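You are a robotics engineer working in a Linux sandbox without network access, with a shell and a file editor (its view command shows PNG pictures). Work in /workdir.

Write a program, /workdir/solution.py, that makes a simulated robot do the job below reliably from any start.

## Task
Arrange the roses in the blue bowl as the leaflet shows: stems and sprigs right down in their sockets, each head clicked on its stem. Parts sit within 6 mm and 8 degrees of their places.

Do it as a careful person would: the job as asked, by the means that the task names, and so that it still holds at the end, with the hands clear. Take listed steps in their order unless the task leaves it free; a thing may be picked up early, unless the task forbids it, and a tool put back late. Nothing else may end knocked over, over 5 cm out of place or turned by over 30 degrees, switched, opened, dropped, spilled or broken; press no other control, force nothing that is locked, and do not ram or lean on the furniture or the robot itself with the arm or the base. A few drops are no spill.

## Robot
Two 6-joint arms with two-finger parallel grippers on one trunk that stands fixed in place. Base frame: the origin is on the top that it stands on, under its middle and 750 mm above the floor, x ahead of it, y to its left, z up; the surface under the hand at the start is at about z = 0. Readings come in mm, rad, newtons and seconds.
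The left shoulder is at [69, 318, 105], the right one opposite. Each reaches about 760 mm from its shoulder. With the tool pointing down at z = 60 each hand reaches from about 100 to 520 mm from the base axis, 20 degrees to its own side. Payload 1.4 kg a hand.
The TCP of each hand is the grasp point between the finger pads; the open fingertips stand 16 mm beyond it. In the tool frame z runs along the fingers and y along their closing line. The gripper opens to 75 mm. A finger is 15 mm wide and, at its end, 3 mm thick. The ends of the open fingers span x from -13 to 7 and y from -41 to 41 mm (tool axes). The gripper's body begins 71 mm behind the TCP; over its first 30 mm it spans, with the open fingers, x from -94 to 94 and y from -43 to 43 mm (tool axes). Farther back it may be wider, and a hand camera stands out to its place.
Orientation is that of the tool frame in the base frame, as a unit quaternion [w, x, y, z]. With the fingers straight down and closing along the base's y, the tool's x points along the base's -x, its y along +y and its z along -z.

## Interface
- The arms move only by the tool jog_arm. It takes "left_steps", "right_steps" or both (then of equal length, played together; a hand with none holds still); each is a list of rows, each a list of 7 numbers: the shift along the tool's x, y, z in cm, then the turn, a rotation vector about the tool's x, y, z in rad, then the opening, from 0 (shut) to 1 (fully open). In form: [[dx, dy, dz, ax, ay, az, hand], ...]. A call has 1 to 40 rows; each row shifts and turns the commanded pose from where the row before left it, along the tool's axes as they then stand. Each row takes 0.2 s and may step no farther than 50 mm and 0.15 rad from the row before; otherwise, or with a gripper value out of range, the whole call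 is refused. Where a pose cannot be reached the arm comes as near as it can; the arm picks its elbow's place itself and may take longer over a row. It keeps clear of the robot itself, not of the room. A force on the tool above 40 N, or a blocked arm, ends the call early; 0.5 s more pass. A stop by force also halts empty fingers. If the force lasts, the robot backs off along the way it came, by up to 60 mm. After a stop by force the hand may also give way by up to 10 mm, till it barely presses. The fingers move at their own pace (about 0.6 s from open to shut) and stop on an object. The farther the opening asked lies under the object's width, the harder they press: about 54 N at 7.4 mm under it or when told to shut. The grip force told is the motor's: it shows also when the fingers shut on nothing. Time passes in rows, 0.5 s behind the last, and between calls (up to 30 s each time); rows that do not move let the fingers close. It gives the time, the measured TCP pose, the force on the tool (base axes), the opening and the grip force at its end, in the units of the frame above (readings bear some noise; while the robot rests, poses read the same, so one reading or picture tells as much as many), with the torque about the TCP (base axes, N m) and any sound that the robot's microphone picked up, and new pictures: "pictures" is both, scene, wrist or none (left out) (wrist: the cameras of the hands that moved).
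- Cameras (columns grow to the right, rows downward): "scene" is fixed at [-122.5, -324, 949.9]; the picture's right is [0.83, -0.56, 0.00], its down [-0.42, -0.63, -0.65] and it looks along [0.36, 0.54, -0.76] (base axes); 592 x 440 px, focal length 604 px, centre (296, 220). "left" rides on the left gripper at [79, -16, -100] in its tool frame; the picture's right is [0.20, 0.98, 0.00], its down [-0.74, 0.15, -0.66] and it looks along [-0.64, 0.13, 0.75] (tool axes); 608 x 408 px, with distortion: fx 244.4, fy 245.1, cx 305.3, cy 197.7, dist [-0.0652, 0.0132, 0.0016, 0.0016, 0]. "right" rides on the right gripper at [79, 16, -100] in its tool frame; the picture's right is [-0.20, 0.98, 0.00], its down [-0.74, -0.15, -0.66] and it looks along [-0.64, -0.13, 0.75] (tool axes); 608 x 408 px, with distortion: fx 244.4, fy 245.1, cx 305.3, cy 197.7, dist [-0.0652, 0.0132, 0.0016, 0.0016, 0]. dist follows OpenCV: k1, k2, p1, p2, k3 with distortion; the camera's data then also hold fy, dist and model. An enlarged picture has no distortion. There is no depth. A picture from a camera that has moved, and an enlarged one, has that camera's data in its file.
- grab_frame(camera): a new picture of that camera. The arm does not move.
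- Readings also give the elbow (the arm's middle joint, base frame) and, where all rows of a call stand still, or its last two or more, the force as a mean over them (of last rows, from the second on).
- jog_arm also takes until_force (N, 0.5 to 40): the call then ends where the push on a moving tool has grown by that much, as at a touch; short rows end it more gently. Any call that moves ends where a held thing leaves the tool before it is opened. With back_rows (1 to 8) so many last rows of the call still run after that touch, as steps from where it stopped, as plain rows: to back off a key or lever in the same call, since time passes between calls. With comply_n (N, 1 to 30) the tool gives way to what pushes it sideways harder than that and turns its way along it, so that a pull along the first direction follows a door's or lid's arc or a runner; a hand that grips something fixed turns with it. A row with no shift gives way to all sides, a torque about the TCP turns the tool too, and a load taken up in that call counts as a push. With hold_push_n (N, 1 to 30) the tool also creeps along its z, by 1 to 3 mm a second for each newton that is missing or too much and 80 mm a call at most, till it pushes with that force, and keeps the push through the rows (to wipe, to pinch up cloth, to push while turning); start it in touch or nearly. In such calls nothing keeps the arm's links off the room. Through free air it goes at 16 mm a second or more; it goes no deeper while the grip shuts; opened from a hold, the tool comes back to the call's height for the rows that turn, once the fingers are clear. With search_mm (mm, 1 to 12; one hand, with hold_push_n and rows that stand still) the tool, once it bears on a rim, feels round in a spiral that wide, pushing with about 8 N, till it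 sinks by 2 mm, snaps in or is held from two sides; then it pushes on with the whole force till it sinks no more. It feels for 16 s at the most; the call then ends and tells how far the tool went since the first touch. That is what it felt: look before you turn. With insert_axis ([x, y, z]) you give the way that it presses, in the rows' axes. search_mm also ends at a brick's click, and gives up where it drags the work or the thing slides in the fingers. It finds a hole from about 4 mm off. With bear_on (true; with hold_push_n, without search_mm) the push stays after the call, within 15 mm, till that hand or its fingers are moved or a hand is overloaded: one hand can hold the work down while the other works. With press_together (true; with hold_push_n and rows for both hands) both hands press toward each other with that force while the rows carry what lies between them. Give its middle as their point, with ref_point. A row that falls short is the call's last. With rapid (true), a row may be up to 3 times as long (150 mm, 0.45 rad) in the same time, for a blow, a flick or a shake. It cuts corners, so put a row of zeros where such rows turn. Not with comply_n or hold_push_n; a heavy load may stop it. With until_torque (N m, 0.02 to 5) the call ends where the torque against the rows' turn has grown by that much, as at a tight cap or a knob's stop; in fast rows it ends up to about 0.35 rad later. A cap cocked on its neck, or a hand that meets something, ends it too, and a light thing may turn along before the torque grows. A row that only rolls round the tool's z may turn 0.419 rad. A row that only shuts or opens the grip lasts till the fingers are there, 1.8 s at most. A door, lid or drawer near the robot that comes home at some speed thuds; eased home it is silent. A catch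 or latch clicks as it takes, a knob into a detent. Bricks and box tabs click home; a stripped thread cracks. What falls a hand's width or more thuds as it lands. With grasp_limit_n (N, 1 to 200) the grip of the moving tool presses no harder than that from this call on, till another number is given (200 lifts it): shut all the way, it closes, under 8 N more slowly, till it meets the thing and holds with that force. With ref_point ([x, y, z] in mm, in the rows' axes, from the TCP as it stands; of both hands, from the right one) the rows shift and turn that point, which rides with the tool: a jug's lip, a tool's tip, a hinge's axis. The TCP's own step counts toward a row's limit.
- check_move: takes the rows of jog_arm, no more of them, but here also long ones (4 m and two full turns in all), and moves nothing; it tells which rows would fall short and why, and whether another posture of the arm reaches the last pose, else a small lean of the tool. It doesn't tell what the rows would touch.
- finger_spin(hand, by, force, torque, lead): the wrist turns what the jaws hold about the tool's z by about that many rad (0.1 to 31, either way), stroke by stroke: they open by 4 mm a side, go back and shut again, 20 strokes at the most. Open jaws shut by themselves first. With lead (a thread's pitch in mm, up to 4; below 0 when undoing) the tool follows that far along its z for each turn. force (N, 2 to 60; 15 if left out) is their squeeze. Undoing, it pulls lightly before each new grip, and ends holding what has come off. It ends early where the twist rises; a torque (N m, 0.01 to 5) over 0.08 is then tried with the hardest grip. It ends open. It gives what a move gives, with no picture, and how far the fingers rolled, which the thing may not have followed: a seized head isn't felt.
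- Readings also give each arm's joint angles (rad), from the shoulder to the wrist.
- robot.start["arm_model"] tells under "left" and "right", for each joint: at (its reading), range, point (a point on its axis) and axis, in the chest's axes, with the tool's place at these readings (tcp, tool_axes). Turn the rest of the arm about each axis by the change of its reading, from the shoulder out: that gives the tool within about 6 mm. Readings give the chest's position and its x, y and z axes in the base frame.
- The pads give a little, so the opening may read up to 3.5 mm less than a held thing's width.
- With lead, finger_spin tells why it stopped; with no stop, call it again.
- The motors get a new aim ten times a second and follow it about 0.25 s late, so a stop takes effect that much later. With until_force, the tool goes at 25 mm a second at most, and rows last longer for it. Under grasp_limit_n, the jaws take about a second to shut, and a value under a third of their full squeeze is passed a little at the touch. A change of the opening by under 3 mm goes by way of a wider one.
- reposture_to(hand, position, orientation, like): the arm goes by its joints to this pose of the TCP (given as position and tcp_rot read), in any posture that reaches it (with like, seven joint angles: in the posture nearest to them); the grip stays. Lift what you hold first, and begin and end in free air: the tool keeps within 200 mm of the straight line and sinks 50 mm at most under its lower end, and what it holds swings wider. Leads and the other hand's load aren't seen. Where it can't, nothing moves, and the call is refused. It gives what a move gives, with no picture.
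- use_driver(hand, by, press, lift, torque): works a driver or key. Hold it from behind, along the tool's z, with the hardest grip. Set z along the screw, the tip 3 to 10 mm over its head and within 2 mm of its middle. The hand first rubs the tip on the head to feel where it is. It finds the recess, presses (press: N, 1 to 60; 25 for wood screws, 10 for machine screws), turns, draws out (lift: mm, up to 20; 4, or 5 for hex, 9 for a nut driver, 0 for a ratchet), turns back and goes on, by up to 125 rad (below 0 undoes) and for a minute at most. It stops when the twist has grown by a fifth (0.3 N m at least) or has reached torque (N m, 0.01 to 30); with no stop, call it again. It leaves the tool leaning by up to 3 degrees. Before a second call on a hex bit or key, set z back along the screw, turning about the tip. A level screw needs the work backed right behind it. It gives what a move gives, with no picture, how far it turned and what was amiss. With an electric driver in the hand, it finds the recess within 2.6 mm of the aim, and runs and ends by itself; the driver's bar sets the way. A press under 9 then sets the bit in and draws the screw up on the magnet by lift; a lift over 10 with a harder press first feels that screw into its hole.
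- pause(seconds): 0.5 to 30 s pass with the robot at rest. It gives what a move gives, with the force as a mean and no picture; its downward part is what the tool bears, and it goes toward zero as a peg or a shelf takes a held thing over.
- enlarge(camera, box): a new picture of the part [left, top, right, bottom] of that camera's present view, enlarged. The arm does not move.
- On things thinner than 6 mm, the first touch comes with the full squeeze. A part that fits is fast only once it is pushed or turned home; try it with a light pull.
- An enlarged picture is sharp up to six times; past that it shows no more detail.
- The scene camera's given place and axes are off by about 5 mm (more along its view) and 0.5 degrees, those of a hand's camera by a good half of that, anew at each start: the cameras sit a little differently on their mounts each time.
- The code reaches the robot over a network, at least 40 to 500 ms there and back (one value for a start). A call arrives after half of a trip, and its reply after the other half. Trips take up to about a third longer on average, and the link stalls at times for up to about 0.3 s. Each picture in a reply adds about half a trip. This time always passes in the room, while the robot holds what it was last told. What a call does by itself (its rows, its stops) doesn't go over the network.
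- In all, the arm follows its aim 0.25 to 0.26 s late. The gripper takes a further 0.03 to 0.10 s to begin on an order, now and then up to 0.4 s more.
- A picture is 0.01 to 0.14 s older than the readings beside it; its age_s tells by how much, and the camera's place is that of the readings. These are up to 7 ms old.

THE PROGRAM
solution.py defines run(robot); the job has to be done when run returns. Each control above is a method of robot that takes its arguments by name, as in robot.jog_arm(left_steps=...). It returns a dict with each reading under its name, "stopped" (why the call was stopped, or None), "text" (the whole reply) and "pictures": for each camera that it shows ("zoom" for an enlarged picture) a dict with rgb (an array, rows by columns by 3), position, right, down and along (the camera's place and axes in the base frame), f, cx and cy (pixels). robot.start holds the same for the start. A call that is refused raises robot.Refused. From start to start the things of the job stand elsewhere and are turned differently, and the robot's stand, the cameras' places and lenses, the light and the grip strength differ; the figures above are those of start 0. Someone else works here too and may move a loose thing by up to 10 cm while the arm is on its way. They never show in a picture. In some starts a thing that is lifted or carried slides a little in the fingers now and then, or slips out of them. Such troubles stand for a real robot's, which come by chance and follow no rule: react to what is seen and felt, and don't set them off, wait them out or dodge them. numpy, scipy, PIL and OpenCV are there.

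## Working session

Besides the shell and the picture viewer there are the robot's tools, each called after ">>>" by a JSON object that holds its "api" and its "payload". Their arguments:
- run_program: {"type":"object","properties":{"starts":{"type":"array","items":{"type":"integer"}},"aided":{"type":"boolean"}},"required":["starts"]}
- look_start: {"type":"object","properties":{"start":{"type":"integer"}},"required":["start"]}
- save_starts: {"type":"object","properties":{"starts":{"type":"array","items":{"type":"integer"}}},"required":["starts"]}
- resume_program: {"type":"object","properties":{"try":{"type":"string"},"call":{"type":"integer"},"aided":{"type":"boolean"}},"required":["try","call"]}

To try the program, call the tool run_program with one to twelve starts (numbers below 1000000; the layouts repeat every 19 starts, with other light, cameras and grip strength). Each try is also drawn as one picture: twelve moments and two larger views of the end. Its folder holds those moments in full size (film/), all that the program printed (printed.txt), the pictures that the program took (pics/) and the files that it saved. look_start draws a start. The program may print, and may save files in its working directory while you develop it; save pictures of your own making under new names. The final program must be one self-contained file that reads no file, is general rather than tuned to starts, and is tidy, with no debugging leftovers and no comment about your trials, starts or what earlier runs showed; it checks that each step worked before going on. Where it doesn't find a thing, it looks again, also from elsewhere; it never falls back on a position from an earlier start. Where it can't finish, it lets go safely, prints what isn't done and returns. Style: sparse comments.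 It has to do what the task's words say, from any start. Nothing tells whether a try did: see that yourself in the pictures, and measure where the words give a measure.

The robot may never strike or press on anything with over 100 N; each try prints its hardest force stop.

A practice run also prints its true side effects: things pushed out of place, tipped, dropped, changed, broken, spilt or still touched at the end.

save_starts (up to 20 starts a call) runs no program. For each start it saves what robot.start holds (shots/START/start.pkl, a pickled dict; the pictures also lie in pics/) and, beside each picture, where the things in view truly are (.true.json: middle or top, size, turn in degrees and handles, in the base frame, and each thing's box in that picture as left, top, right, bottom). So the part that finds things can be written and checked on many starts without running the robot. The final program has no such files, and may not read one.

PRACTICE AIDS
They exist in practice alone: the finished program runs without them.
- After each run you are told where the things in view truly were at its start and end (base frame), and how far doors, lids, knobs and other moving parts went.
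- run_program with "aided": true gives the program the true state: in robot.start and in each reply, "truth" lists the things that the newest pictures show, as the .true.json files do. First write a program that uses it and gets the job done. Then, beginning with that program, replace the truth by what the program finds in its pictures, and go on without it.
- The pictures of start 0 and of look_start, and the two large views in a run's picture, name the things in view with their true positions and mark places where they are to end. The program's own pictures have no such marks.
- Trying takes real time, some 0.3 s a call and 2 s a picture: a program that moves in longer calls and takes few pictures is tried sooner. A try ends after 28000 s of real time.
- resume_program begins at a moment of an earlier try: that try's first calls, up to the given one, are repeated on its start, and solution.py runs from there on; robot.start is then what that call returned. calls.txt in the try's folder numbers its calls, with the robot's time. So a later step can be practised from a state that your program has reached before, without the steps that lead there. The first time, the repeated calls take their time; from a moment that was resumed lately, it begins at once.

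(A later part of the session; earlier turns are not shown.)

```bash
cd /workdir; sed -n 1,390p src/f_job.py
```

```text
# ---------------------------------------------------------------- the job

Plan = namedtuple('Plan', 'score arm part pose width opening way')
STEPS = ((STEM, (0, 1, 2)), (STEM, (3, 4, 5)), (SPRIG, (6, 7, 8)), (RED, (0, 1, 2)), (WHITE, (3, 4, 5)))
SLOTS = [(kind, index) for kind, indices in STEPS for index in indices]
# where a survey looks, from the bowl (x, y toward the arm's side, z), and from where (turn, elevation)
SURVEY = (((0, 0, 85), 0, 50), ((0, 0, 85), 35, 40), ((0, 0, 85), -35, 40), ((140, 70, 30), 0, 75), ((140, -70, 30), 0, 65), ((-130, 0, 30), 0, 65))
INSPECTION = (((0, 0, 130), 25, 30), ((0, 0, 130), -25, 45))
UPRIGHT_TILTS = (12, 20, 28, 36, 44, 52, 60)
LYING_TILTS = (-142, -132, -105, -90, -75, -60, -44, 28, 36, 44, 52, 60, 70, 80, 90, 105)
FINGERTIPS = np.array([[-13, 0, 16], [7, 0, 16]])
RISE, HOVER, UNSEEN_Z = 60, 22, 165


def withdrawal(kind, seat, poses):
    """The shift that takes the opened fingers off a seated part: along it or, if they lie across it, straight back."""
    back = -poses[..., :3, 2]
    return np.where((back @ seat.axis)[..., None] > .42, kind.retreat * seat.axis, 42 * back)


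class Job:
    def __init__(self, robot):
        self.robot = robot
        self.arms = left, right = Arm(robot, 'left'), Arm(robot, 'right')
        left.mate, right.mate = right, left
        self.scene = picture_pose(robot.start['pictures']['scene'])
        self.loose, self.placed, self.holders, self.misses, self.gains = [], {}, np.zeros((0, 7)), [], {}
        self.bowl, self.table, self.anchored, self.sure = None, None, False, False
        self.attempts, self.flops = Counter(), []
        self.random = np.random.default_rng(0)

    # -------- what stands where

    @property
    def middle(self):
        return apply(self.bowl, BOWL_MIDDLE)

    @property
    def carrier(self):
        return next((arm for arm in self.arms if arm.held), None)

    def seat(self, slot):
        """The line from where a part's foot enters its seat."""
        kind, index = slot
        return self.placed[STEM, index].line.slid(STEM.length) if kind in HEADS else SOCKETS[index].line.moved(self.bowl)

    def seated(self, slot):
        return Part(slot[0], self.seat(slot).slid(-slot[0].depth))

    def bowl_body(self):
        ring = apply(self.bowl, heading(np.arange(13) * np.pi / 6) * 48 + 66 * UP)
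        return np.array([capsule(a, b, 15) for a, b in zip(ring, ring[1:])] + [capsule(self.middle - 60 * UP, self.middle - 58 * UP, 54)])

    def part_capsules(self, without=()):
        return [p.capsules() for p in self.loose + list(self.placed.values()) if p not in without]

    def parts_in(self, slot):
        return [part for (_, index), part in self.placed.items() if index == slot[1]]

    def obstacles(self, without=(), brush=0):
        loose = np.concatenate([self.holders, *self.part_capsules([*without, *self.placed.values()])])
        return [self.bowl_body(), moved_capsules(self.bowl, TUBES), widened(loose, -brush), *self.part_capsules([*without, *self.loose])]

    def room(self, arm, without=(), mate=True, touch=0, brush=0):
        """The room of an arm, with the other arm where it is or, without mate, parked."""
        capsules = self.obstacles(without, brush)
        if mate and arm.mate.held:
            capsules.append(arm.mate.carried.capsules())
        room = Room(capsules, self.table, touch)
        room.add_arm(arm.mate, None if mate else self.parked(arm.mate))
        return room

    # -------- moving

    def travel(self, arm, goal, insist=True):
        """Goes to the goal by a free way; if need be, the other arm is sent off first."""
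        for slack in (0, 3, 7) if insist else (0, 0):
            way = self.room(arm).route(arm, goal, self.random, slack)
            if way is not None and arm.follow(way):
                return True
            if not insist and way is None:
                break
            if insist and not arm.mate.held:
                self.park(arm.mate)
        if insist:
            raise Trouble('no free way for the %s arm' % arm.name)
        return False

    def parked(self, arm):
        away = np.sign(arm.pivots[0, 1])
        return np.r_[away * (1.2 if away * self.middle[1] > 0 else .2), PARKED]

    def park(self, arm):
        return norm(arm.q - self.parked(arm)) < .15 or self.travel(arm, self.parked(arm), False)

    def make_way(self, arm, joints):
        """Sends the other arm off if it stands near these joint angles."""
        centres, radii = beads(np.concatenate([arm.body(q, 75) for q in joints]))
        if (capsule_gaps(centres, arm.mate.body()).min(1) - radii).min() < 36:
            self.park(arm.mate)

    # -------- looking

    def look(self, arm, point=None, radius=None, without=(), tag=''):
        """An enlarged picture round a point, or a whole one, from an arm's camera or else the scene camera."""
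        name, pose = (arm.name, arm.camera) if arm else ('scene', self.scene)
        lens = self.robot.start['pictures'][name]
        size = vec(*lens['rgb'].shape[1::-1])
        at, half = size / 2, size / 2
        if point is not None:
            c = apply(inverse(pose), point)
            K = np.array([[lens['f'], 0, lens['cx']], [0, lens.get('fy', lens['f']), lens['cy']], [0, 0, 1]], float)
            half = size * np.clip(lens['f'] * radius / max(c[2], 1) / size[1], 1 / 12, 1 / 2)
            at = cv2.projectPoints(c[None], np.zeros(3), np.zeros(3), K, np.array(lens.get('dist', np.zeros(5)), float))[0].ravel()
            at = np.clip(at, half, size - half)
        picture = self.robot.enlarge(camera=name, box=np.r_[at - half, at + half].tolist())['pictures']['zoom']
        view = View(picture, pose, self.gains.get(arm, 1.))
        view.arm = arm
        held = [a.carried.capsules() for a in self.arms if a.held and a.held not in without]
        bodies = np.concatenate([a.body() for a in self.arms])
        view.bodies = np.concatenate([bodies[capsule_gaps(view.eye, bodies) > 8], *held])
        self.screen([view], without)
        SAVE(self, view, tag)  #dev
        return view

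    def screen(self, views, without=()):
        parts = np.concatenate([MAST[:0], *self.part_capsules(without)])
        tubes = [] if self.bowl is None else [moved_capsules(self.bowl, TUBES[-3:])]
        for view in views:
            view.screens, view.clutter = np.r_[MAST, view.bodies, parts], np.concatenate([widened(parts[parts[:, 6] < 20], 1), *tubes])

    def fix(self, view, rough=0):
        """Registers a view on the bowl and calibrates its camera by that."""
        before = view.pose
        if rough:
            swing_to_bowl(view, self.bowl, rough)
        if view.arm not in self.gains:
            white_balance(view, self.bowl)
        covariance = register(view, self.bowl, *(((4, 3, 2, 1.5, 1), (20, 8)) if rough else ((3, 2, 1),)))
        moved = norm(apply(view.pose @ inverse(before), self.middle) - self.middle)
        LOG('fix', view.arm and view.arm.name, rough, covariance is not None, moved) if covariance is None or moved > 3 else 0  #dev
        if covariance is None or (view.arm and len(view.arm.fixes) > 4 and moved > 14):
            view.pose = before
            return False
        if view.arm:
            view.arm.learn(view.pose, self.middle, covariance)
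        if view.arm not in self.gains:
            self.gains[view.arm] = white_balance(view, self.bowl)
        return True

    def face(self, arm, target, turn, elevation, distance=290):
        """Brings the arm's camera to look at the target, turned by that much from the arm's own side."""
        own = rot(UP * turn * DEG) @ unit((arm.pivots[0] - target) * [1, 1, 0])
        wanted = target + distance * (own * np.cos(elevation * DEG) + UP * np.sin(elevation * DEG))
        _, q = viewpoint(arm, target, self.room(arm), lambda eyes: -norm(eyes - wanted, axis=1) / 120, AHEAD)
        return q is not None and self.travel(arm, q, False)

    def spot_bowl(self, arm):
        """Searches one camera's picture for the bowl. The first find sets the frame that all is measured in."""
        for spot in blue_spots(self.look(arm)):
            view = self.look(arm, spot, 100, tag='bowl')
            start, bowl = view.pose, place_bowl(view, spot)
            view.screens = view.screens[view.screens[:, 6] > 25]
            if arm not in self.gains:
                white_balance(view, bowl)
            if register(view, bowl, (4, 3, 2, 1.5, 1), (20, 8) if arm else (5, 2)) is None:
                continue
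            fitted, pixel = view.pose, view.pixel(apply(bowl, BOWL_MIDDLE))
            if arm not in self.gains:
                self.gains[arm] = white_balance(view, bowl)
            view.pose = start
            middle, turn = view.on_level(pixel, BOWL_MIDDLE[2]), rotvec((start @ inverse(fitted) @ bowl)[:3, :3])[2]
            LOG('bowl', middle, turn / DEG)  #dev
            if self.bowl is None:
                self.bowl = frame(rot(UP * turn), middle - BOWL_MIDDLE)
                self.table = Table(middle, middle[:2] + [[-400, -230], [200, 210]], UNSEEN_Z)
                if arm is None:
                    self.scene = self.bowl @ inverse(bowl) @ fitted
            turn = (turn - rotvec(self.bowl[:3, :3])[2] + 60 * DEG) % (120 * DEG) - 60 * DEG
            if norm(middle - self.middle) + 70 * abs(turn) > (4 if arm else 1.3):
                move = screw(middle - self.middle, turn * UP, self.middle)
                self.bowl, self.placed = move @ self.bowl, {slot: part.moved(move) for slot, part in self.placed.items()}
                LOG('bowl moved', move[:3, 3], turn / DEG)  #dev
            return True
        return False

    def find_bowl(self):
        if self.bowl is not None:
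            for arm in self.arms:
                self.park(arm)
        if self.spot_bowl(None):
            return
        for arm in self.arms:
            if self.bowl is None:
                arm.follow([np.r_[-.3 * np.sign(arm.pivots[0, 1]), FOLDED]])
            if (self.bowl is None or self.face(arm, self.middle, 0, 45, 350)) and (self.spot_bowl(None) or self.spot_bowl(arm)):
                return
        raise Trouble('the bowl is not to be seen')

    def anchor(self):
        """Shifts the frame so that the arms' stands, and with them the mast, lie where the robot has them."""
        shift = -np.mean([arm.params[9:12] for arm in self.arms], 0) * [1, 1, 0]
        move, self.anchored = screw(shift), True
        self.bowl, self.scene = move @ self.bowl, move @ self.scene
        self.table = Table(self.table.centre + shift, self.table.box + shift[:2], UNSEEN_Z)
        for arm in self.arms:
            arm.fixes = [(q, move @ camera, pivot + shift, covariance) for q, camera, pivot, covariance in arm.fixes]
            arm.params[9:12] += shift
            arm.calibrate()
        LOG('anchor', shift, self.middle, [arm.params[9:12] for arm in self.arms])  #dev

    def survey(self, outlooks=SURVEY):
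        """Looks over the table from many sides, calibrating the arms on the way, and takes stock of the parts."""
        self.find_bowl()
        self.loose, self.table, shots = [], self.table._replace(ceiling=UNSEEN_Z), []
        for arm in self.arms:
            arm.opening = 75
        for arm in self.arms:
            side = vec(1, np.sign(arm.pivots[0, 1]), 1)
            targets = [(self.bowl[:3, 3] + offset * side, turn, elevation) for offset, turn, elevation in outlooks]
            if outlooks is SURVEY:
                targets += product(self.misses[-2:], (-30, 30), [60])
            for target, turn, elevation in targets:
                if self.face(arm, target, turn + self.random.uniform(-15, 15), elevation):
                    if arm.shows(arm.pose, self.middle):
                        radius, rough = ((110, 45), (80, 18), (80, 9))[min(len(arm.fixes), 2)]
                        self.fix(self.look(arm, self.middle, radius, tag='cal'), rough)
                    shots.append((self.look(arm, tag='wide'), arm.q))
            self.park(arm)
        if min(len(arm.fixes) for arm in self.arms) < 2:
            raise Trouble('a hand camera does not find the bowl')
        if not self.anchored:
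            self.anchor()
        for view, q in shots:
            pose = view.arm.true_pose(q) @ view.arm.true_mount()
            view.pose, view.bodies = pose, moved_capsules(pose @ inverse(view.pose), view.bodies)
        views = [view for view, _ in shots]
        views += [self.look(None, self.bowl[:3, 3] + spot, r, tag='wide') for spot, r in ((vec(70, 0, 30), 200), (-110 * EX, 280))]
        self.audit(views)
        if len(self.placed) < len(SLOTS):
            self.take_stock(views)

    def stands(self, slot, views):
        """Whether the views show a part in the slot; None if they do not tell."""
        part = self.placed.get(slot) or self.seated(slot)
        self.screen(views, self.parts_in(slot))
        if part.kind in HEADS:
            views = [view for view in views if view.sees(part.spot + 15 * sphere(12)).mean() > .4]
            score = match_head(views, part, 2.5, 0)[0] if views else None
            LOG('stands', slot[0].name, slot[1], len(views), score) if slot in self.placed or score and score > .1 else 0  #dev
            return score and bool(score > .27)
        scores = [score for view in views for score in [rod_shows(view, part.line)] if score is not None]
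        LOG('stands', slot[0].name, slot[1], np.array(scores)) if scores and (slot in self.placed) != (np.median(scores) > .66) else 0  #dev
        return bool(np.percentile(scores, 75 if slot in self.placed else 50) > .66) if len(scores) > (slot not in self.placed) else None

    def audit(self, views):
        """Corrects the list of the filled slots. A stem that bears its head needs no look."""
        for slot in reversed(SLOTS):
            kind, index = slot
            if (STEM, index) in self.placed if kind in HEADS else len(self.parts_in(slot)) < 2:
                filled = self.stands(slot, views)
                if filled and slot not in self.placed:
                    self.placed[slot] = self.seated(slot)
                elif filled is False:
                    self.placed.pop(slot, None)
        self.screen(views)

    def take_stock(self, views):
        known = np.concatenate([moved_capsules(self.bowl, TUBES), *self.part_capsules()])
        survey = Survey(views, np.concatenate([self.bowl_body(), MAST] + [arm.body()[-3:] for arm in self.arms]), known, self.table)
        missing, spare = Counter(slot[0] for slot in SLOTS if slot not in self.placed), min(len(self.misses), 2)
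        self.holders = survey.holders()
        self.loose = survey.rods(Counter({kind: missing[kind] for kind in (STEM, SPRIG)}), spare)
        self.loose += [part for kind in HEADS if missing[kind] for part in survey.heads(kind, missing[kind] + spare)]
        centre = self.table.centre
        spots = np.array([p.line.at(s)[:2] for p in self.loose for s in (0, p.kind.length)] + [centre[:2] + 150, centre[:2] - 160])
        self.table = Table(centre, np.array([spots.min(0) - 120, np.minimum(spots.max(0) + [40, 60], [centre[0] + 225, np.inf])]), 0)
        STOCK(self)  #dev

    # -------- planning

    def places(self, arm, slot, held):
        """Tool poses that hold the part right down on its seat, and how good they are."""
        kind, seat = slot[0], self.seat(slot)
        poses = holding(held, seat.slid(-kind.depth))
        hold = -held.foot @ held.axis
        if hold < kind.depth + 10:
            return poses, np.zeros(len(poses))
        room, opening = self.room(arm, self.parts_in(slot), mate=False), kind.girth(hold) + 10
        score = room.rate(arm, poses, [0 * UP, 20 * seat.axis, withdrawal(kind, seat, poses)], opening)
        good = score > 0
        if good.any():
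            near = frame(p=seat.axis * (kind.depth + 8)) @ poses[good]
            score[good] = np.minimum(score[good], room.rate(arm, near, [0 * UP, (HOVER - 8) * seat.axis], opening))
            sight = self.openness((near @ arm.true_mount())[:, :3, 3], slot) * arm.shows(near, seat.at(-4))
            score[good] *= .35 + .65 * sight
        return poses, score

    def openness(self, eyes, slot, extra=np.zeros((0, 7))):
        kind, index = slot
        points = self.seat(slot).at(vec(-22, -12, -2, 9, 13) if kind in HEADS else vec(3, 10, 20, 32, 45))
        parts = [p.capsules() for key, p in self.placed.items() if key[1] != index]
        tubes = moved_capsules(self.bowl, np.delete(TUBES, index, 0))
        greens = np.concatenate([tubes[-3:], *parts, *[p.capsules() for p in self.loose]])
        return openness(eyes, points, widened(np.concatenate([tubes, extra, *parts]), 6), widened(greens[greens[:, 6] < 20], 5))

    def grasps(self, part):
        """Grasps of a part, with scores up to 1. If room is short, the hand rises less, and then may brush its neighbours."""
        plans = []
        for rise, brush, share in ((RISE, 0, 1), (RISE if part.upright and part.kind not in HEADS else 34, 0, .5), (RISE, 6, .05)):
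            if max((plan.score for plan in plans), default=0) < .1 * share:
                plans += [plan._replace(score=plan.score * share) for arm in self.arms for plan in self.arm_grasps(arm, part, rise, brush)]
        trust = .2 ** sum(norm(miss - part.spot) < 20 for miss in self.misses)
        return [plan._replace(score=plan.score * trust) for plan in plans]

    def arm_grasps(self, arm, part, rise, brush):
        """The best grasp for each place along the part and tilt of the fingers."""
        kind, way = part.kind, rise * (part.line.axis if part.upright else UP)
        holds = [(kind.grip, tilt) for tilt in (UPRIGHT_TILTS if part.upright else LYING_TILTS)]
        if not part.upright and kind not in HEADS:
            holds += product((76, 66, 57, 49, 42, 30, 20, 12), (-110, -100, -90, -75, 75, 90, 100, 110))
        room = self.room(arm, [part], False, 0 if part.upright else 10, brush)
        others = widened(np.concatenate(self.obstacles([part])), 2)
        greens = widened(others[others[:, 6] < 6], 4)
        flops = np.array([plan.pose for plan in self.flops if plan.arm is arm]).reshape(-1, 4, 4)
        for s, tilt in holds:
            poses, width = hand_poses(part.line, s, tilt * DEG), kind.girth(s)
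            opening = min(width + (24 if part.upright or width > 10 else 14) * (.7 if brush else 1), 75)
            if not part.upright:
                poses = poses[(abs(poses[:, 2, 1]) < (.6 if kind in HEADS else .14)) & (poses[:, 2, 2] < (-.87 if width < 10 else -.6))]
                poses[:, 2, 3] += np.maximum(max(part.bottom, self.table.floor(part.spot)) - apply(poses, FINGERTIPS)[..., 2].min(1), 0)
            if len(poses):
                scores = np.minimum(room.rate(arm, poses, np.outer([0, .5, 1], way), opening) / 10, 1)
                unlike = norm((poses[:, None] - flops) * [1, 1, 1, .02], axis=(2, 3))
                scores *= np.prod(1 - .95 * np.exp(-(unlike / .6) ** 2), axis=1)
                good = scores > 0
                if good.any():
                    eyes = (poses[good] @ arm.true_mount())[:, :3, 3] + way
                    scores[good] *= .05 + .95 * openness(eyes, part.line.at(vec(.3, .5, .7, .9) * kind.length), others, greens) ** 2
                awkward = abs(tilt - (44 if kind in HEADS else 34)) if s == kind.grip else 70 + abs(abs(tilt) - 90) + (76 - s) / 4
                liking = np.exp(-awkward / 45 - norm(arm.pivots[0] - self.middle) / 800)
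                if scores.max() > 0:
                    yield Plan(scores.max() * liking, arm, part, poses[scores.argmax()], width, opening, way)

    def promise(self, arm, slot):
        """Less than 1 where the arm has tried before, or where the other arm stands too near to watch."""
        distance = norm((self.seat(slot).foot - arm.mate.pivots[0])[:2])
        return np.clip((distance - 170) / 80, .15, 1) * .5 ** self.attempts[arm, slot]

    def prospects(self, parts, slots):
        """For each part and slot, the best grasp; one that does not suit the slot scores next to nothing."""
        best, fits = {}, {}
        for part in parts:
            for plan in self.grasps(part):
                held = part.line.moved(inverse(plan.pose))
                for slot in slots:
                    key = plan.arm, slot, *np.rint(held.foot)
                    if key not in fits:
                        fits[key] = max(self.places(plan.arm, slot, held)[1].max() / 20 * self.promise(plan.arm, slot), 1e-7)
                    if (part, slot) not in best or plan.score * fits[key] > best[part, slot].score:
                        best[part, slot] = plan._replace(score=plan.score * fits[key])
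        return best

    def choose(self, kind, slots):
        """The next grasp and its slot, chosen so that the other slots can still be filled when the bowl is fuller."""
        parts, placed = [part for part in self.loose if part.kind is kind], self.placed
        now = self.prospects(parts, slots)
        if not parts:
            self.misses.append(self.random.uniform((60, self.middle[1] - 320, 20), (self.middle[0] + 150, self.middle[1] + 250, 20)))
        if not now:
            raise Trouble('no %s is %s' % (kind.name, 'within reach' if parts else 'to be seen'))
        self.placed = {**placed, **{slot: self.seated(slot) for slot in slots}}
        later = {pair: plan.score for pair, plan in self.prospects(parts * (len(slots) > 1), slots).items()}
        self.placed = placed

        def worth(pair):
            others, rest = [p for p in parts if p is not pair[0]], [s for s in slots if s != pair[1]]
            orders = permutations(others, min(len(others), len(rest)))
            outlook = max(np.prod([later.get(p, 0) + .002 for p in zip(order, rest)]) for order in orders)
            return now[pair].score * outlook * .85 ** slots.index(pair[1])

        pair = max(now, key=worth)
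        return now[pair], pair[1]

    # -------- picking

    def fetch(self, kind, slots):
        """Takes a part of this kind, and gives the slot that it is meant for."""
```

```bash
cd /workdir; sed -n 390,760p src/f_job.py
```

```text
        """Takes a part of this kind, and gives the slot that it is meant for."""
        for _ in range(3):
            plan, slot = self.choose(kind, slots)
            LOG('plan', kind.name, plan.part.line.foot, plan.score, plan.arm.name, angle(plan.pose[:3, 2], -plan.part.line.axis) / DEG, slot[1])  #dev
            self.flops.append(plan)
            self.make_way(plan.arm, plan.arm.joints_for(np.array([plan.pose, screw(plan.way) @ plan.pose])))
            if self.grasp(plan):
                self.flops.pop()
                self.loose.remove(plan.part)
                plan.arm.back_out()
                return slot
        raise Trouble('the ends of the %s cannot be told apart' % kind.name)

    def reversed(self, view, stem, listed):
        """Whether a lying stem has its peg where its foot was taken to be. The scene camera helps out."""
        answer = peg_first(view, stem.line)
        if answer is None:
            view = self.look(None, stem.line.at(STEM.length / 2), 70, [listed], tag='pre')
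            line = sight_loose(view, stem)
            answer = line and peg_first(view, line)
        if answer is None:
            raise Trouble('the ends of the stem cannot be told apart')
        return answer

    def grasp(self, plan):
        """Takes the part after a close look. Gives False if that shows a stem to lie the other way round."""
        arm, part, kind = plan.arm, plan.part, plan.part.kind
        arm.opening = plan.opening
        self.travel(arm, arm.joints_for(screw(plan.way) @ plan.pose))
        if part.upright and not arm.shows(arm.pose, part.line.at(kind.length * .45)):
            arm.shift(-plan.way / 2)
        view = self.look(arm, part.line.at(kind.length * .55), 45 if kind in HEADS else 65 if part.upright else 85, [part], tag='pre')
        line = sight_loose(view, part)
        if line is None:
            self.misses.append(part.spot)
            raise Trouble('the %s is not where it was' % kind.name)
        if kind is STEM and not part.upright and self.reversed(view, Part(kind, line), part):
            part.line = Line(line.at(kind.length), -line.axis)
            return False
        pose = screw(line.foot - part.line.foot, turn_onto(part.line.axis, line.axis), part.line.foot) @ plan.pose
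        part.line = line
        arm.approach(pose, not part.upright and kind not in HEADS)
        arm.grip(0)
        LOG('grip', arm.width)  #dev
        if not plan.width * .95 - 2.8 < arm.width < plan.width + 5:
            self.misses.append(part.spot)
            raise Trouble('the fingers missed the %s' % kind.name)
        arm.held, arm.taken = Part(kind, line.moved(inverse(arm.pose)), .06 if line.axis[2] > .99 else .15), (part, arm.pose)
        arm.way_out = arm.joints_for(screw(plan.way) @ arm.pose)
        return True

    def free_places(self, kind, room):
        """Ways in which a part could rest, clear of all else, on the board or on the table in front of it."""
        parts, centre = [], self.table.centre
        strip = np.array([(80, centre[1] - 260), (centre[0] + BOARD[0, 0] - 10, centre[1] + 100)])
        for (low, high), level in [(centre[:2] + BOARD + [[25], [-25]], BOARD_Z), (strip, 0)] * 1500:
            rise = self.random.choice(list(HEAD_RESTS)[:3]) if kind in HEADS else RESTING[kind]
            axis = heading(self.random.uniform(0, 2 * np.pi)) * np.sqrt(1 - rise ** 2) + rise * UP
            part = Part(kind, Line(np.r_[self.random.uniform(low, high), 0] - axis * kind.length / 2, axis))
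            part = part.moved(screw((level - part.bottom) * UP))
            centres, radii = beads(part.capsules())
            inside = np.all((centres[:, :2] > low + radii[:, None]) & (centres[:, :2] < high - radii[:, None]))
            if inside and (capsule_gaps(centres, room.capsules).min(1) - radii).min() > 12:
                parts.append(part)
        return parts[:200]

    def put_down(self, arm, slots=()):
        """Lays the held part on a free spot, from where it can be taken to one of the slots; or else back where it was."""
        kind, room, opening = arm.held.kind, self.room(arm, mate=False, touch=6), min(arm.width + 16, 75)
        hold, options = -arm.held.line.foot @ arm.held.line.axis, []
        for height, part in product((0, 14, 28, 50), self.free_places(kind, room)):
            poses = holding(arm.held.line, part.raised(hold, height))
            scores = room.rate(arm, poses, np.outer([0, RISE], UP), opening)
            if scores.max() > 0:
                use = max((plan.score for plan in self.prospects([part], slots).values()), default=0) if slots else 1
                options.append((use * .5 ** (height / 20), part, poses[scores.argmax()]))
                LOG('  option', height, use)  #dev
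                if options[-1][0] > .6 / len(options) ** 1.5 or len(options) > 40:
                    break
        _, part, pose = max(options, key=lambda option: option[0], default=(0, *arm.taken))
        LOG('put down', part.line, _, len(options))  #dev
        self.make_way(arm, arm.joints_for(pose[None]))
        self.travel(arm, arm.joints_for(screw(RISE * UP) @ pose))
        arm.approach(pose, True)
        arm.grip(opening)
        arm.held = None
        self.loose.append(part)
        self.sure = kind not in HEADS  # a head rolls
        arm.back_out()

    # -------- placing

    def watch(self, arm, slot, pose, sides):
        """Joint angles from which the other hand's camera sees the seat from a new side, and how good that is."""
        kind, seat = slot[0], self.seat(slot)
        room = Room(self.obstacles(), self.table)
        for shift in (0 * UP, (kind.depth + HOVER) * seat.axis, withdrawal(kind, seat, pose)):
            room.add_arm(arm, arm.joints_for(screw(shift) @ pose), arm.width + 10)
        hand = widened(arm.body(arm.joints_for(screw(seat.axis * (kind.depth + 8)) @ pose)), -4)

        def quality(eyes):
            sight = unit(eyes - seat.foot)
            apart = norm(np.cross(unit(np.cross(seat.axis, sight))[:, None], np.array(sides)), axis=2).min(1)
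            level = 1 - np.clip(abs(sight @ seat.axis - (0 if kind in HEADS else .25)) - .2, 0, 1) * 2
            over_rim = 1 if kind in HEADS else np.clip(unit(eyes - self.middle)[:, 2] / .18, .2, 1)
            return 4 * self.openness(eyes, slot, hand) * np.minimum(apart / .85, 1) * np.maximum(level, 0) * over_rim

        best = viewpoint(arm.mate, seat.foot, room, quality, INNER)
        return best if best[0] > 2.3 else max(best, viewpoint(arm.mate, seat.foot, room, quality, OUTER), key=lambda option: option[0])

    def stage(self, arm, slot):
        """Brings the held part over its seat, with the other hand watching."""
        kind, seat = slot[0], self.seat(slot)
        poses, scores = self.places(arm, slot, arm.held.line)
        scores = scores * self.random.uniform(.8, 1, len(scores))
        best, least = (-np.inf, None, poses[scores.argmax()]), scores.max() * .4
        while scores.max() > least and best[0] < 3.2:
            k = scores.argmax()
            own = unit(np.cross(seat.axis, (poses[k] @ arm.true_mount())[:3, 3] - seat.foot))
            best = max(best, (*self.watch(arm, slot, poses[k], [own]), poses[k]), key=lambda option: option[0])
            scores[(k + np.arange(-1, 2)) % len(scores)] = 0
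        worth, watcher, pose = best
        LOG('stage', slot[1], arm.name, least / .4, worth)  #dev
        if worth > .8 and self.room(arm.mate).clearance(arm.mate, watcher[None], 75)[0] > 15:
            self.travel(arm.mate, watcher, False)
        self.travel(arm, arm.joints_for(screw(seat.axis * (kind.depth + HOVER)) @ pose))
        arm.way_out = arm.aim
        if worth > .8 and norm(arm.mate.q - watcher) > .08:
            self.travel(arm.mate, watcher, False)

    def sight(self, looker, arm, slot):
        """Marks for the held part and, if it is a head, for its stem, from one camera; and that view's own error."""
        stem, seat, part = self.placed.get((STEM, slot[1])), self.seat(slot), arm.carried
        shown = not looker or looker.shows(looker.pose, seat.at(-4))
        reach = 5 + 80 * part.doubt
        if shown and stem:
            view = self.look(looker, seat.at(5), 48, [arm.held, stem], tag='aim')
            top = sight_stem(view, stem.line)
            if top:
                return sight_foot(view, part, reach), top, .15 if looker else .35
        elif shown:
            view = self.look(looker, (seat.at(45) + self.middle) / 2, 68, [arm.held], tag='aim')
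            screens, view.screens = view.screens, np.concatenate([view.screens, widened(part.capsules(), 2)])
            if self.fix(view) or self.fix(view, 10):
                view.screens = screens
                return sight_foot(view, arm.carried, reach), [], .15 if looker else .35
        if looker is arm and not stem:
            return sight_foot(self.look(arm, part.line.at(35), 60, [arm.held], tag='aim'), part, reach), [], .8
        return [], [], 0

    def measure(self, arm, slot, tolerance):
        """Finds the held part over its seat, from as many sides as it takes. Gives its error in the vaguest direction."""
        kind, seat, held = slot[0], self.seat(slot), arm.held
        hold = -held.line.foot @ held.line.axis
        between = (hold, arm.pose[:3, 1], -held.line.at(hold)[1], 2.5 if kind in HEADS else 1.5)

        def fit(marks):
            return bend_line(arm.carried.line, [between] + marks, hold, 3, held.doubt, 3)

        marks, tops, known = [], [], np.eye(3) / 9 + 1e3 * np.outer(seat.axis, seat.axis)
        sides = [unit(np.cross(seat.axis, arm.mate.camera[:3, 3] - seat.foot))]
        for turn, looker in enumerate((arm, arm.mate, None, arm.mate, arm.mate)):
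            if turn > 2:
                worth, q = self.watch(arm, slot, screw(-seat.axis * (kind.depth + 8)) @ arm.pose, sides)
                if worth < .8 or norm(q - looker.q) < .08 or not self.travel(looker, q, False):
                    break
                sides.append(unit(np.cross(seat.axis, looker.camera[:3, 3] - seat.foot)))
            found, top, blur = self.sight(looker, arm, slot)
            found, top = ([(*mark[:3], np.hypot(mark[3], blur)) for mark in group] for group in (found, top))
            LOG('  sight', turn, [(round(m[0]), round(float(m[2]), 2)) for m in found], [(round(m[0]), round(float(m[2]), 2)) for m in top], 'chi %.0f' % (fit(marks + found)[1] - fit(marks)[1]), blur)  #dev
            if found and fit(marks + found)[1] < fit(marks)[1] + (150 if kind in HEADS else 40):
                (a, side, _, _), b = found[0], found[1][0]
                marks, tops = marks + found, tops + top
                known += np.outer(side, side) / ((.15 * np.hypot(a, b) / (b - a)) ** 2 + blur ** 2)
                values, directions = np.linalg.eigh(known)
                vague, sides = directions[:, 0] / np.sqrt(values[0]), [directions[:, 1]]
                if norm(vague) < tolerance:
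                    break
        if not marks:
            raise Trouble('the %s does not show over its seat' % kind.name)
        if tops:
            stem = self.placed[STEM, slot[1]]
            stem.line = bend_line(stem.line, tops, 10, 3, .04, 2)[0]
        held.line = fit(marks)[0].moved(inverse(arm.pose))
        held.doubt = .02 if norm(vague) < 1 else held.doubt
        return vague

    def hover(self, arm, seat):
        """Sets the held part's foot just over a seat."""
        line = arm.carried.line
        arm.settle(screw(seat.at(7) - line.foot, turn_onto(line.axis, seat.axis), line.foot) @ arm.pose)
        arm.way_out = arm.joints_for(screw(seat.axis * (HOVER - 7)) @ arm.pose)

    def align(self, arm, slot, tolerance):
        """Measures and corrects till the held part lies over its seat. Gives the error that may be left."""
        for attempt in range(5):
            vague = self.measure(arm, slot, tolerance if attempt else 1.2)
            line, seat = arm.carried.line, self.seat(slot)
            miss, slant, height = seat.gap(line.foot), angle(line.axis, seat.axis), (line.foot - seat.foot) @ seat.axis
            LOG('align', across(line.foot - seat.foot, seat.axis), 'slant %.1f height %.1f' % (slant / DEG, height), arm.held.spot, arm.held.line.axis, norm(vague))  #dev
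            if attempt and miss < 3.5 and slant < 4 * DEG and height < 12:
                return vague
            self.hover(arm, seat)
        raise Trouble('the %s does not come to lie over its seat' % slot[0].name)

    def push(self, arm, seat, depth, force=0., shake=0.):
        """Sends the held part's foot to that depth, pressing along the seat with that force. Gives the depth reached."""
        pose = screw(0, turn_onto(arm.carried.line.axis, seat.axis)) @ arm.pose
        pose = screw(seat.at(-depth) - arm.held.line.moved(pose).foot) @ pose
        goal = arm.bearing(arm.straight(pose, 50)[-1], seat.at(-depth), -force * seat.axis)
        arm.play(arm.between(arm.aim, goal, .06) + (arm.wiggle(goal, shake) if shake else []))
        reached = (seat.foot - arm.carried.line.foot) @ seat.axis
        LOG('push', depth, force, shake, 'reached %.1f' % reached, across(arm.carried.line.foot - seat.foot, seat.axis), arm.force, arm.width, arm.heard)  #dev
        return reached

    def insert(self, arm, seat):
        """Pushes the held part home. Tells whether it went home, and whether it went in at all."""
        kind, line = arm.held.kind, arm.carried.line
        if seat.gap(line.foot) > 1 or angle(line.axis, seat.axis) > 2 * DEG or (line.foot - seat.foot) @ seat.axis < 3:
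            self.hover(arm, seat)
        entry = 8 if kind in HEADS else 12
        reached = self.push(arm, seat, entry)
        if reached < entry - 3.5 and seat.gap(arm.carried.line.foot) < 3:
            reached = self.push(arm, seat, entry, shake=.7)
        if reached < entry - 4.5 or seat.gap(arm.carried.line.foot) > 3:
            return False, False
        if kind not in HEADS:
            reached = self.push(arm, seat, 20)
            if seat.gap(arm.carried.line.foot) < 4:
                reached = self.push(arm, seat, kind.depth)
        for force, shake in ((3, 0), (5, .5), (8, .7)):
            if reached < kind.depth + 5 and seat.gap(arm.carried.line.foot) < 4:
                reached = self.push(arm, seat, min(reached + 1, kind.depth), force, shake)
                if 'snap' in arm.heard if kind in HEADS else reached > kind.depth - 3:
                    return True, True
        return False, reached < kind.depth + 5

    def release(self, arm, slot):
        arm.play(arm.straight(arm.pose, 5))
        arm.grip(arm.width + 11)
        arm.held = None
        self.placed[slot] = self.seated(slot)
        pose = arm.true_pose(arm.aim)
        arm.way_out = arm.joints_for(screw(withdrawal(slot[0], self.seat(slot), pose)) @ pose)
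        arm.back_out()

    def check(self, arm, slot):
        """Looks whether the part has stayed in its seat, and how it leans there."""
        part = self.placed[slot]
        where = part.line.at(part.kind.length * .6), 66, self.parts_in(slot)
        views = [self.look(looker, *where, tag='done') for looker in (arm, arm.mate)]
        if not (self.stands(slot, views) or self.stands(slot, views + [self.look(None, *where, tag='done')])):
            raise Trouble('the %s does not show in its seat' % part.kind.name)
        if part.kind not in HEADS:
            marks = [sight_stem(v, part.line) if part.kind is STEM else trace_rod(v, part.line, part.kind.radius, (40, 80), 5, swing=.1) for v in views]
            line = bend_line(part.line, sum(marks, []), 10, 1.5, .04, 1)[0]
            LOG('lean', [len(m) for m in marks], line.at(122) - part.line.at(122))  #dev
            part.line = line
        LOG('seated', slot[0].name, slot[1])  #dev

    def place(self, arm, slot, setbacks):
        """Tries the measured spot, then spots round it or, if the part goes in but sticks, other slants."""
        self.stage(arm, slot)
        arm.held.doubt = max(arm.held.doubt, .06 + .04 * (setbacks % 4))
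        for tolerance in (.55, .35):
            vague = self.align(arm, slot, tolerance)
            if norm(vague) > (1.3 if setbacks < 2 else 4):
                raise Trouble('the %s shows from too few sides' % slot[0].name)
            seat, arm.heard = self.seat(slot), ''
            step, aside = unit(vague) * np.clip(norm(vague) * 2.5, 1.5, 2.4), np.cross(seat.axis, unit(vague))
            offsets = [0 * step, step, -step, 1.5 * aside, -1.5 * aside, 2 * step, -2 * step]
            slants = [k * arm.pose[:3, 1] * (5 if slot[0] in HEADS else 2) * DEG for k in (0, 1, -1)]
            while offsets and slants:
                home, entered = self.insert(arm, Line(seat.foot + offsets[0], rot(slants[0]) @ seat.axis))
                if home:
                    self.release(arm, slot)
                    return self.check(arm, slot)
                if seat.gap(arm.carried.line.foot) > norm(offsets[0]) + 4:
                    break
                (slants if entered else offsets).pop(0)
            self.hover(arm, seat)
        raise Trouble('the %s does not go home' % slot[0].name)

    # -------- the whole

    def open_slots(self, kind, indices):
        """The slots of a step that can be filled next, the farthest first."""
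        slots = [(kind, i) for i in indices if (kind, i) not in self.placed and (kind not in HEADS or (STEM, i) in self.placed)]
        return sorted(slots, key=lambda slot: -min(norm(self.seat(slot).foot - a.pivots[0]) for a in self.arms))

    def advance(self, kind, slots, setbacks):
        """Brings one more part to its place, or lays the held one down for a better grasp."""
        if self.carrier and (self.carrier.held.kind is not kind or setbacks % 4 == 3):
            return self.put_down(self.carrier, slots * (self.carrier.held.kind is kind))
        wanted = None if self.carrier else self.fetch(kind, slots)
        arm = self.carrier
        scores = [self.places(arm, slot, arm.held.line)[1].max() * self.promise(arm, slot) * (9 if slot == wanted else 1) for slot in slots]
        slot = slots[np.argmax(scores)] if max(scores) > 0 else wanted
        self.attempts[arm, slot] += 1
        if max(scores) > 0:
            self.place(arm, slot, setbacks)
        else:
            self.put_down(arm, slots)

    def recover(self):
        """Frees the hands and finds out how things stand."""
        for arm in self.arms:
            arm.play([arm.aim])
            if arm.held and arm.width < arm.held.kind.radius:
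                arm.held = None
                self.misses.append(np.r_[arm.pose[:2, 3], 20])
            if not arm.held and arm.opening == 0:
                arm.grip(arm.width + 20)
            arm.back_out()
            arm.rest()
        if self.carrier:
            self.find_bowl()
        else:
            self.survey()
        self.sure = True

    def work(self):
        """Does the steps in their order. A step is given up after too many setbacks in a row."""
        self.find_bowl()
        for arm in self.arms:
            arm.follow([arm.aim - vec(0, .4, 0, 0, 0, 0)])
        setbacks, inspected, step = dict.fromkeys(STEPS, 0), False, STEPS[0]
        for _ in range(80):
            try:
                if not self.sure:
                    self.recover()
                done = len(self.placed)
                steps = [s for s in STEPS if setbacks[s] < 11 and self.open_slots(*s)]
                if steps:
                    step, inspected = steps[0], False
                    self.advance(step[0], self.open_slots(*step), setbacks[step])
                    setbacks[step] = 0 if len(self.placed) > done else setbacks[step] + 1
                elif inspected or self.carrier:
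                    return
                else:
                    self.survey(INSPECTION)
                    inspected, self.sure = True, len(self.placed) >= done
            except (Trouble, self.robot.Refused) as trouble:
                print(trouble)
                LOG('TROUBLE', trouble)  #dev
                setbacks[step] += 1
                self.sure = False

    def leave(self):
        for arm in sorted(self.arms, key=lambda arm: bool(arm.held)):
            arm.back_out()
            if arm.held:
                self.put_down(arm)
            self.park(arm)


def run(robot):
    job = Job(robot)
    for stage in [job.work] + [job.leave] * 3:
        try:
            stage()
        except (Trouble, robot.Refused) as trouble:
            print(trouble)
        if job.bowl is None:
            break
    for kind, index in SLOTS:
        if (kind, index) not in job.placed:
            print('Not done: a %s for a %s socket' % (kind.name, SOCKETS[index].colour))
```

```bash
cd /workdir; grep -n "" runs/026_start310/out.txt | sed -n '/seated white head 3/,$p' | cut -c1-210 | head -120
```

```text
261:[455 823s cpu65] seated white head 3
262:[455 823s cpu65] plan white head [291.4  106.84   9.67] 0.02 right 52.00 4
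263:[458 830s cpu65] sight 0.54 [ 0.95 -0.9   0.  ]
264:[462 839s cpu65] grip 46.40
265:[463 841s cpu66] stage 4 right 7.06 3.36
266:[468 858s cpu67]   sight 0 [(1, 1.29), (7, 1.36), (0, -1.17)] [(78, 1.75), (111, 1.84), (122, -0.47)] chi 0 0.15
267:[469 858s cpu67]   sight 1 [(1, -0.61), (7, -0.81), (0, 1.8)] [(78, 1.93), (111, 2.2), (122, 0.74)] chi 25 0.15
268:[469 858s cpu67] align [ 1.91 -4.7   1.2 ] slant 0.3 height 25.0 [-1.11 -0.81 -0.34] [-0.79 -0.01 -0.61] 0.38
269:[471 862s cpu67]   sight 0 [(1, 0.16), (7, 0.15), (0, -1.62)] [(78, -0.61), (111, -0.62), (122, -0.73)] chi 0 0.15
270:[472 862s cpu67]   sight 1 [(1, -0.85), (7, -0.77), (0, 0.85)] [(78, -0.04), (111, 0.25), (122, 1.49)] chi 13 0.15
271:[472 862s cpu67] align [ 0.67 -0.71  0.43] slant 0.7 height 5.7 [-0.23 -0.7  -0.99] [-0.8  -0.   -0.61] 0.38
272:[475 870s cpu67] push 8 0.00 0.00 reached 1.3 [-0.31  3.81 -0.19] [-0.3  2.5  2.1] 46.40    
273:[477 875s cpu67] settle right 1 [ 0.24 -0.48  6.21]
274:[478 877s cpu67] push 8 0.00 0.00 reached 1.3 [-0.31  3.21 -0.19] [-0.5  1.4  2.3] 46.40       
275:[481 884s cpu67] push 8 0.00 0.00 reached 2.1 [0.42 3.07 0.27] [-0.8  2.8  3.6] 46.40          
276:[484 891s cpu67] push 8 0.00 0.00 reached 1.3 [-0.82  3.28 -0.52] [-1.5  3.5  2.7] 46.40             
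277:[486 896s cpu67] settle right 1 [ 0.77 -0.37 -2.3 ]
278:[487 898s cpu67] push 8 0.00 0.00 reached 1.5 [1.25 3.29 0.8 ] [-0.7 10.8  6. ] 46.40                
279:[489 902s cpu67] settle right 1 [-0.3  -0.95  3.42]
280:[490 905s cpu67] push 8 0.00 0.00 reached 1.3 [0.74 4.97 0.48] [-0.3  3.9  3.2] 46.40                   
281:[492 909s cpu67] push 8 0.00 0.00 reached 1.4 [-0.74  2.79 -0.47] [-0.4 -1.3  0.4] 46.40                     
282:[493 912s cpu67] push 8 0.00 0.70 reached 1.3 [0.6  2.27 0.39] [-1.  -0.2 -0.1] 46.40                      
283:[495 914s cpu67]   sight 0 [(1, 0.02), (7, 0.07), (0, -1.13)] [(78, 0.56), (111, 0.89), (122, -0.73)] chi 0 0.15
284:[496 914s cpu67]   sight 1 [(1, 0.05), (7, -0.08), (0, 1.34)] [(78, -0.35), (111, -0.23), (122, 1.24)] chi 16 0.15
285:[496 914s cpu67] align [-1.08 -1.07 -0.68] slant 0.5 height 6.5 [-0.2  -0.62 -1.24] [-0.8  -0.01 -0.61] 0.41
286:[498 918s cpu68]   sight 0 [(1, 0.11), (7, 0.18), (0, -1.13)] [(78, -0.23), (111, -0.09), (122, -1.21)] chi 0 0.15
287:[499 918s cpu68]   sight 1 [(1, 0.23), (7, 0.21), (0, 0.85)] [(78, -0.04), (111, 0.27), (122, 0.74)] chi 12 0.15
288:[500 918s cpu68]   sight 2 [] [] chi 0 0
289:[503 925s cpu69]   sight 3 [(1, -0.54), (7, -0.67), (0, 0.35)] [(78, -1.97), (111, -1.42), (122, -0.25)] chi 4 0.15
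290:[503 925s cpu69] align [1.2  0.7  0.75] slant 0.8 height 8.6 [-0.02 -0.42 -1.54] [-0.8  -0.01 -0.6 ] 0.22
291:[504 927s cpu69]   reply None ['right hand out of reach, approached as far as the arm can: row 1 (row 1: the arm would meet the other arm; short by 5.0 mm and 0.017 rad)']
292:[504 927s cpu69] TROUBLE the right arm was stopped: out of reach
293:[508 933s cpu69]   reply None ['right hand out of reach, approached as far as the arm can: row 1 (row 1: the arm would meet the other arm; short by 5.0 mm and 0.0 rad)']
294:[508 933s cpu69] TROUBLE the right arm was stopped: out of reach
295:[512 938s cpu69]   reply None ['right hand out of reach, approached as far as the arm can: row 1 (row 1: the arm would meet the other arm; short by 5.0 mm and 0.017 rad)']
296:[512 938s cpu69] TROUBLE the right arm was stopped: out of reach
297:[516 944s cpu69]   reply None ['right hand out of reach, approached as far as the arm can: row 1 (row 1: the arm would meet the other arm; short by 5.0 mm and 0.017 rad)', 'the right forearm leant on someth
298:[516 944s cpu69] TROUBLE the right arm was stopped: out of reach
299:[517 945s cpu69]   reply None ['the right forearm leant on something, up to 5 N']
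300:[518 947s cpu69]   reply None ['the left forearm leant on something, up to 17 N']
301:[519 948s cpu69]   reply None ['the left forearm leant on something, up to 9 N']
302:[520 949s cpu69]   reply None ['right hand out of reach, approached as far as the arm can: row 1 (row 1: the arm would meet the other arm; short by 5.0 mm and 0.017 rad)', 'the left forearm leant on somethi
303:[520 949s cpu69] TROUBLE the right arm was stopped: out of reach
304:[521 950s cpu69]   reply None ['the right forearm leant on something, up to 8 N']
305:[522 953s cpu69]   reply None ['the left forearm leant on something, up to 20 N']
306:[523 954s cpu69]   reply None ['the left forearm leant on something, up to 14 N']
307:[524 955s cpu69]   reply None ['right hand out of reach, approached as far as the arm can: row 1 (row 1: the arm would meet the other arm; short by 5.0 mm and 0.017 rad)', 'the left forearm leant on somethi
308:[524 955s cpu69] TROUBLE the right arm was stopped: out of reach
309:[525 956s cpu69]   reply None ['the right forearm leant on something, up to 10 N']
310:[526 958s cpu69]   reply None ['the left forearm leant on something, up to 22 N']
311:[527 959s cpu69]   reply None ['the left forearm leant on something, up to 15 N']
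312:[528 960s cpu69]   reply None ['right hand out of reach, approached as far as the arm can: row 1 (row 1: the arm would meet the other arm; short by 4.0 mm and 0.017 rad)', 'the left forearm leant on somethi
313:[528 960s cpu69] TROUBLE the right arm was stopped: out of reach
314:[529 962s cpu69]   reply None ['the right forearm leant on something, up to 12 N']
315:[530 964s cpu69]   reply None ['the left forearm leant on something, up to 27 N']
316:[531 965s cpu69]   reply None ['the left forearm leant on something, up to 19 N']
317:[532 966s cpu69]   reply None ['right hand out of reach, approached as far as the arm can: row 1 (row 1: the arm would meet the other arm; short by 4.0 mm and 0.0 rad)', 'the left forearm leant on something
318:[532 966s cpu69] TROUBLE the right arm was stopped: out of reach
319:[533 967s cpu69]   reply None ['the right forearm leant on something, up to 15 N']
320:[534 970s cpu69]   reply None ['the left forearm leant on something, up to 28 N']
321:[535 971s cpu69]   reply None ['the left forearm leant on something, up to 20 N']
322:[536 972s cpu69]   reply None ['right hand out of reach, approached as far as the arm can: row 1 (row 1: the arm would meet the other arm; short by 5.0 mm and 0.017 rad)', 'the right forearm leant on someth
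323:[536 972s cpu69] TROUBLE the right arm was stopped: out of reach
324:[537 973s cpu69]   reply None ['the right forearm leant on something, up to 22 N']
325:[538 975s cpu70]   reply None ['the left forearm leant on something, up to 33 N', 'hardest press of base, trunk or arm so far: 33 N']
326:[539 976s cpu70]   reply None ['the left forearm leant on something, up to 26 N', 'hardest press of base, trunk or arm so far: 33 N']
327:[540 977s cpu70]   reply None ['right hand out of reach, approached as far as the arm can: row 1 (row 1: the arm would meet the other arm; short by 4.0 mm and 0.0 rad)', 'the left forearm leant on something
328:[540 977s cpu70] TROUBLE the right arm was stopped: out of reach
329:[541 978s cpu70]   reply None ['the right forearm leant on something, up to 24 N', 'hardest press of base, trunk or arm so far: 33 N']
330:[542 981s cpu70]   reply None ['the left forearm leant on something, up to 34 N', 'hardest press of base, trunk or arm so far: 34 N']
331:[543 982s cpu70]   reply None ['the left forearm leant on something, up to 30 N', 'hardest press of base, trunk or arm so far: 34 N']
332:[544 983s cpu70]   reply None ['right hand out of reach, approached as far as the arm can: row 1 (row 1: the arm would meet the other arm; short by 3.0 mm and 0.0 rad)', 'the left forearm leant on something
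333:[544 983s cpu70] TROUBLE the right arm was stopped: out of reach
334:[545 984s cpu70]   reply None ['the right forearm leant on something, up to 28 N', 'hardest press of base, trunk or arm so far: 34 N']
335:[546 986s cpu70]   reply None ['the left forearm leant on something, up to 38 N', 'hardest press of base, trunk or arm so far: 38 N']
336:[547 987s cpu70]   reply None ['the left forearm leant on something, up to 31 N', 'hardest press of base, trunk or arm so far: 38 N']
337:[548 988s cpu70]   reply None ['right hand out of reach, approached as far as the arm can: row 1 (row 1: the arm would meet the other arm; short by 4.0 mm and 0.0 rad)', 'the right forearm leant on somethin
338:[548 988s cpu70] TROUBLE the right arm was stopped: out of reach
339:[549 990s cpu70]   reply None ['the right forearm leant on something, up to 31 N', 'hardest press of base, trunk or arm so far: 38 N']
340:[550 991s cpu70]   reply stopped in row 3 (left hand): the arm was blocked (forearm on the other arm); the commanded pose is now the measured one ['the left forearm leant on something, up to 41 N', 'hardest
341:[550 991s cpu70] TROUBLE the left arm was stopped: stopped in row 3 (left hand): the arm was blocked (forearm on the other arm); the commanded pose is now the measured one
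342:[551 992s cpu70]   reply None ['hardest press of base, trunk or arm so far: 41 N']
343:[552 994s cpu70]   reply None ['hardest press of base, trunk or arm so far: 41 N']
344:[553 996s cpu70]   reply None ['hardest press of base, trunk or arm so far: 41 N']
345:[554 996s cpu70]   reply None ['right hand out of reach, approached as far as the arm can: row 1 (row 1: the arm would meet the other arm; short by 4.0 mm and 0.017 rad)', 'hardest press of base, trunk or a
346:[554 996s cpu70] TROUBLE the right arm was stopped: out of reach
347:[555 998s cpu70]   reply None ['hardest press of base, trunk or arm so far: 41 N']
348:[556 1000s cpu70]   reply None ['hardest press of base, trunk or arm so far: 41 N']
349:[557 1001s cpu70]   reply None ['hardest press of base, trunk or arm so far: 41 N']
350:[558 1002s cpu70]   reply None ['right hand out of reach, approached as far as the arm can: row 1 (row 1: the arm would meet the other arm; short by 4.0 mm and 0.017 rad)', 'the right forearm leant on somet
351:[558 1002s cpu70] TROUBLE the right arm was stopped: out of reach
352:[559 1003s cpu70]   reply None ['the right forearm leant on something, up to 7 N', 'hardest press of base, trunk or arm so far: 41 N']
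353:[560 1006s cpu70]   reply None ['the left forearm leant on something, up to 15 N', 'hardest press of base, trunk or arm so far: 41 N']
354:[561 1007s cpu70]   reply None ['the left forearm leant on something, up to 9 N', 'hardest press of base, trunk or arm so far: 41 N']
355:[562 1008s cpu70]   reply None ['right hand out of reach, approached as far as the arm can: row 1 (row 1: the arm would meet the other arm; short by 4.0 mm and 0.017 rad)', 'the right forearm leant on somet
356:[562 1008s cpu70] TROUBLE the right arm was stopped: out of reach
357:[563 1009s cpu70]   reply None ['the right forearm leant on something, up to 7 N', 'hardest press of base, trunk or arm so far: 41 N']
358:[564 1011s cpu70]   reply None ['the left forearm leant on something, up to 17 N', 'hardest press of base, trunk or arm so far: 41 N']
359:[565 1012s cpu70]   reply None ['the left forearm leant on something, up to 11 N', 'hardest press of base, trunk or arm so far: 41 N']
360:[566 1013s cpu70]   reply None ['right hand out of reach, approached as far as the arm can: row 1 (row 1: the arm would meet the other arm; short by 4.0 mm and 0.017 rad)', 'the right forearm leant on somet
361:[566 1013s cpu70] TROUBLE the right arm was stopped: out of reach
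362:[567 1014s cpu70]   reply None ['the right forearm leant on something, up to 10 N', 'hardest press of base, trunk or arm so far: 41 N']
363:[568 1017s cpu70]   reply None ['the left forearm leant on something, up to 18 N', 'hardest press of base, trunk or arm so far: 41 N']
364:[569 1018s cpu70]   reply None ['the left forearm leant on something, up to 10 N', 'hardest press of base, trunk or arm so far: 41 N']
365:[570 1019s cpu70]   reply None ['right hand out of reach, approached as far as the arm can: row 1 (row 1: the arm would meet the other arm; short by 4.0 mm and 0.017 rad)', 'the right forearm leant on somet
366:[570 1019s cpu70] TROUBLE the right arm was stopped: out of reach
367:[571 1020s cpu70]   reply None ['the right forearm leant on something, up to 12 N', 'hardest press of base, trunk or arm so far: 41 N']
368:[572 1022s cpu70]   reply None ['the left forearm leant on something, up to 19 N', 'hardest press of base, trunk or arm so far: 41 N']
369:[573 1023s cpu70]   reply None ['the left forearm leant on something, up to 13 N', 'hardest press of base, trunk or arm so far: 41 N']
370:[574 1024s cpu70]   reply None ['right hand out of reach, approached as far as the arm can: row 1 (row 1: the arm would meet the other arm; short by 5.0 mm and 0.017 rad)', 'the right forearm leant on somet
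371:[574 1024s cpu70] TROUBLE the right arm was stopped: out of reach
372:[575 1026s cpu70]   reply None ['the right forearm leant on something, up to 13 N', 'hardest press of base, trunk or arm so far: 41 N']
373:[576 1028s cpu70]   reply None ['the left forearm leant on something, up to 20 N', 'hardest press of base, trunk or arm so far: 41 N']
374:[577 1029s cpu70]   reply None ['the left forearm leant on something, up to 14 N', 'hardest press of base, trunk or arm so far: 41 N']
375:[578 1030s cpu70]   reply None ['right hand out of reach, approached as far as the arm can: row 1 (row 1: the arm would meet the other arm; short by 3.0 mm and 0.0 rad)', 'the left forearm leant on somethin
376:[578 1030s cpu70] TROUBLE the right arm was stopped: out of reach
377:[579 1031s cpu70]   reply None ['the right forearm leant on something, up to 14 N', 'hardest press of base, trunk or arm so far: 41 N']
378:[580 1033s cpu70]   reply None ['the left forearm leant on something, up to 21 N', 'hardest press of base, trunk or arm so far: 41 N']
379:[581 1034s cpu70]   reply None ['the left forearm leant on something, up to 15 N', 'hardest press of base, trunk or arm so far: 41 N']
380:[582 1036s cpu70]   reply None ['right hand out of reach, approached as far as the arm can: row 1 (row 1: the arm would meet the other arm; short by 4.0 mm and 0.017 rad)', 'the left forearm leant on someth
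```

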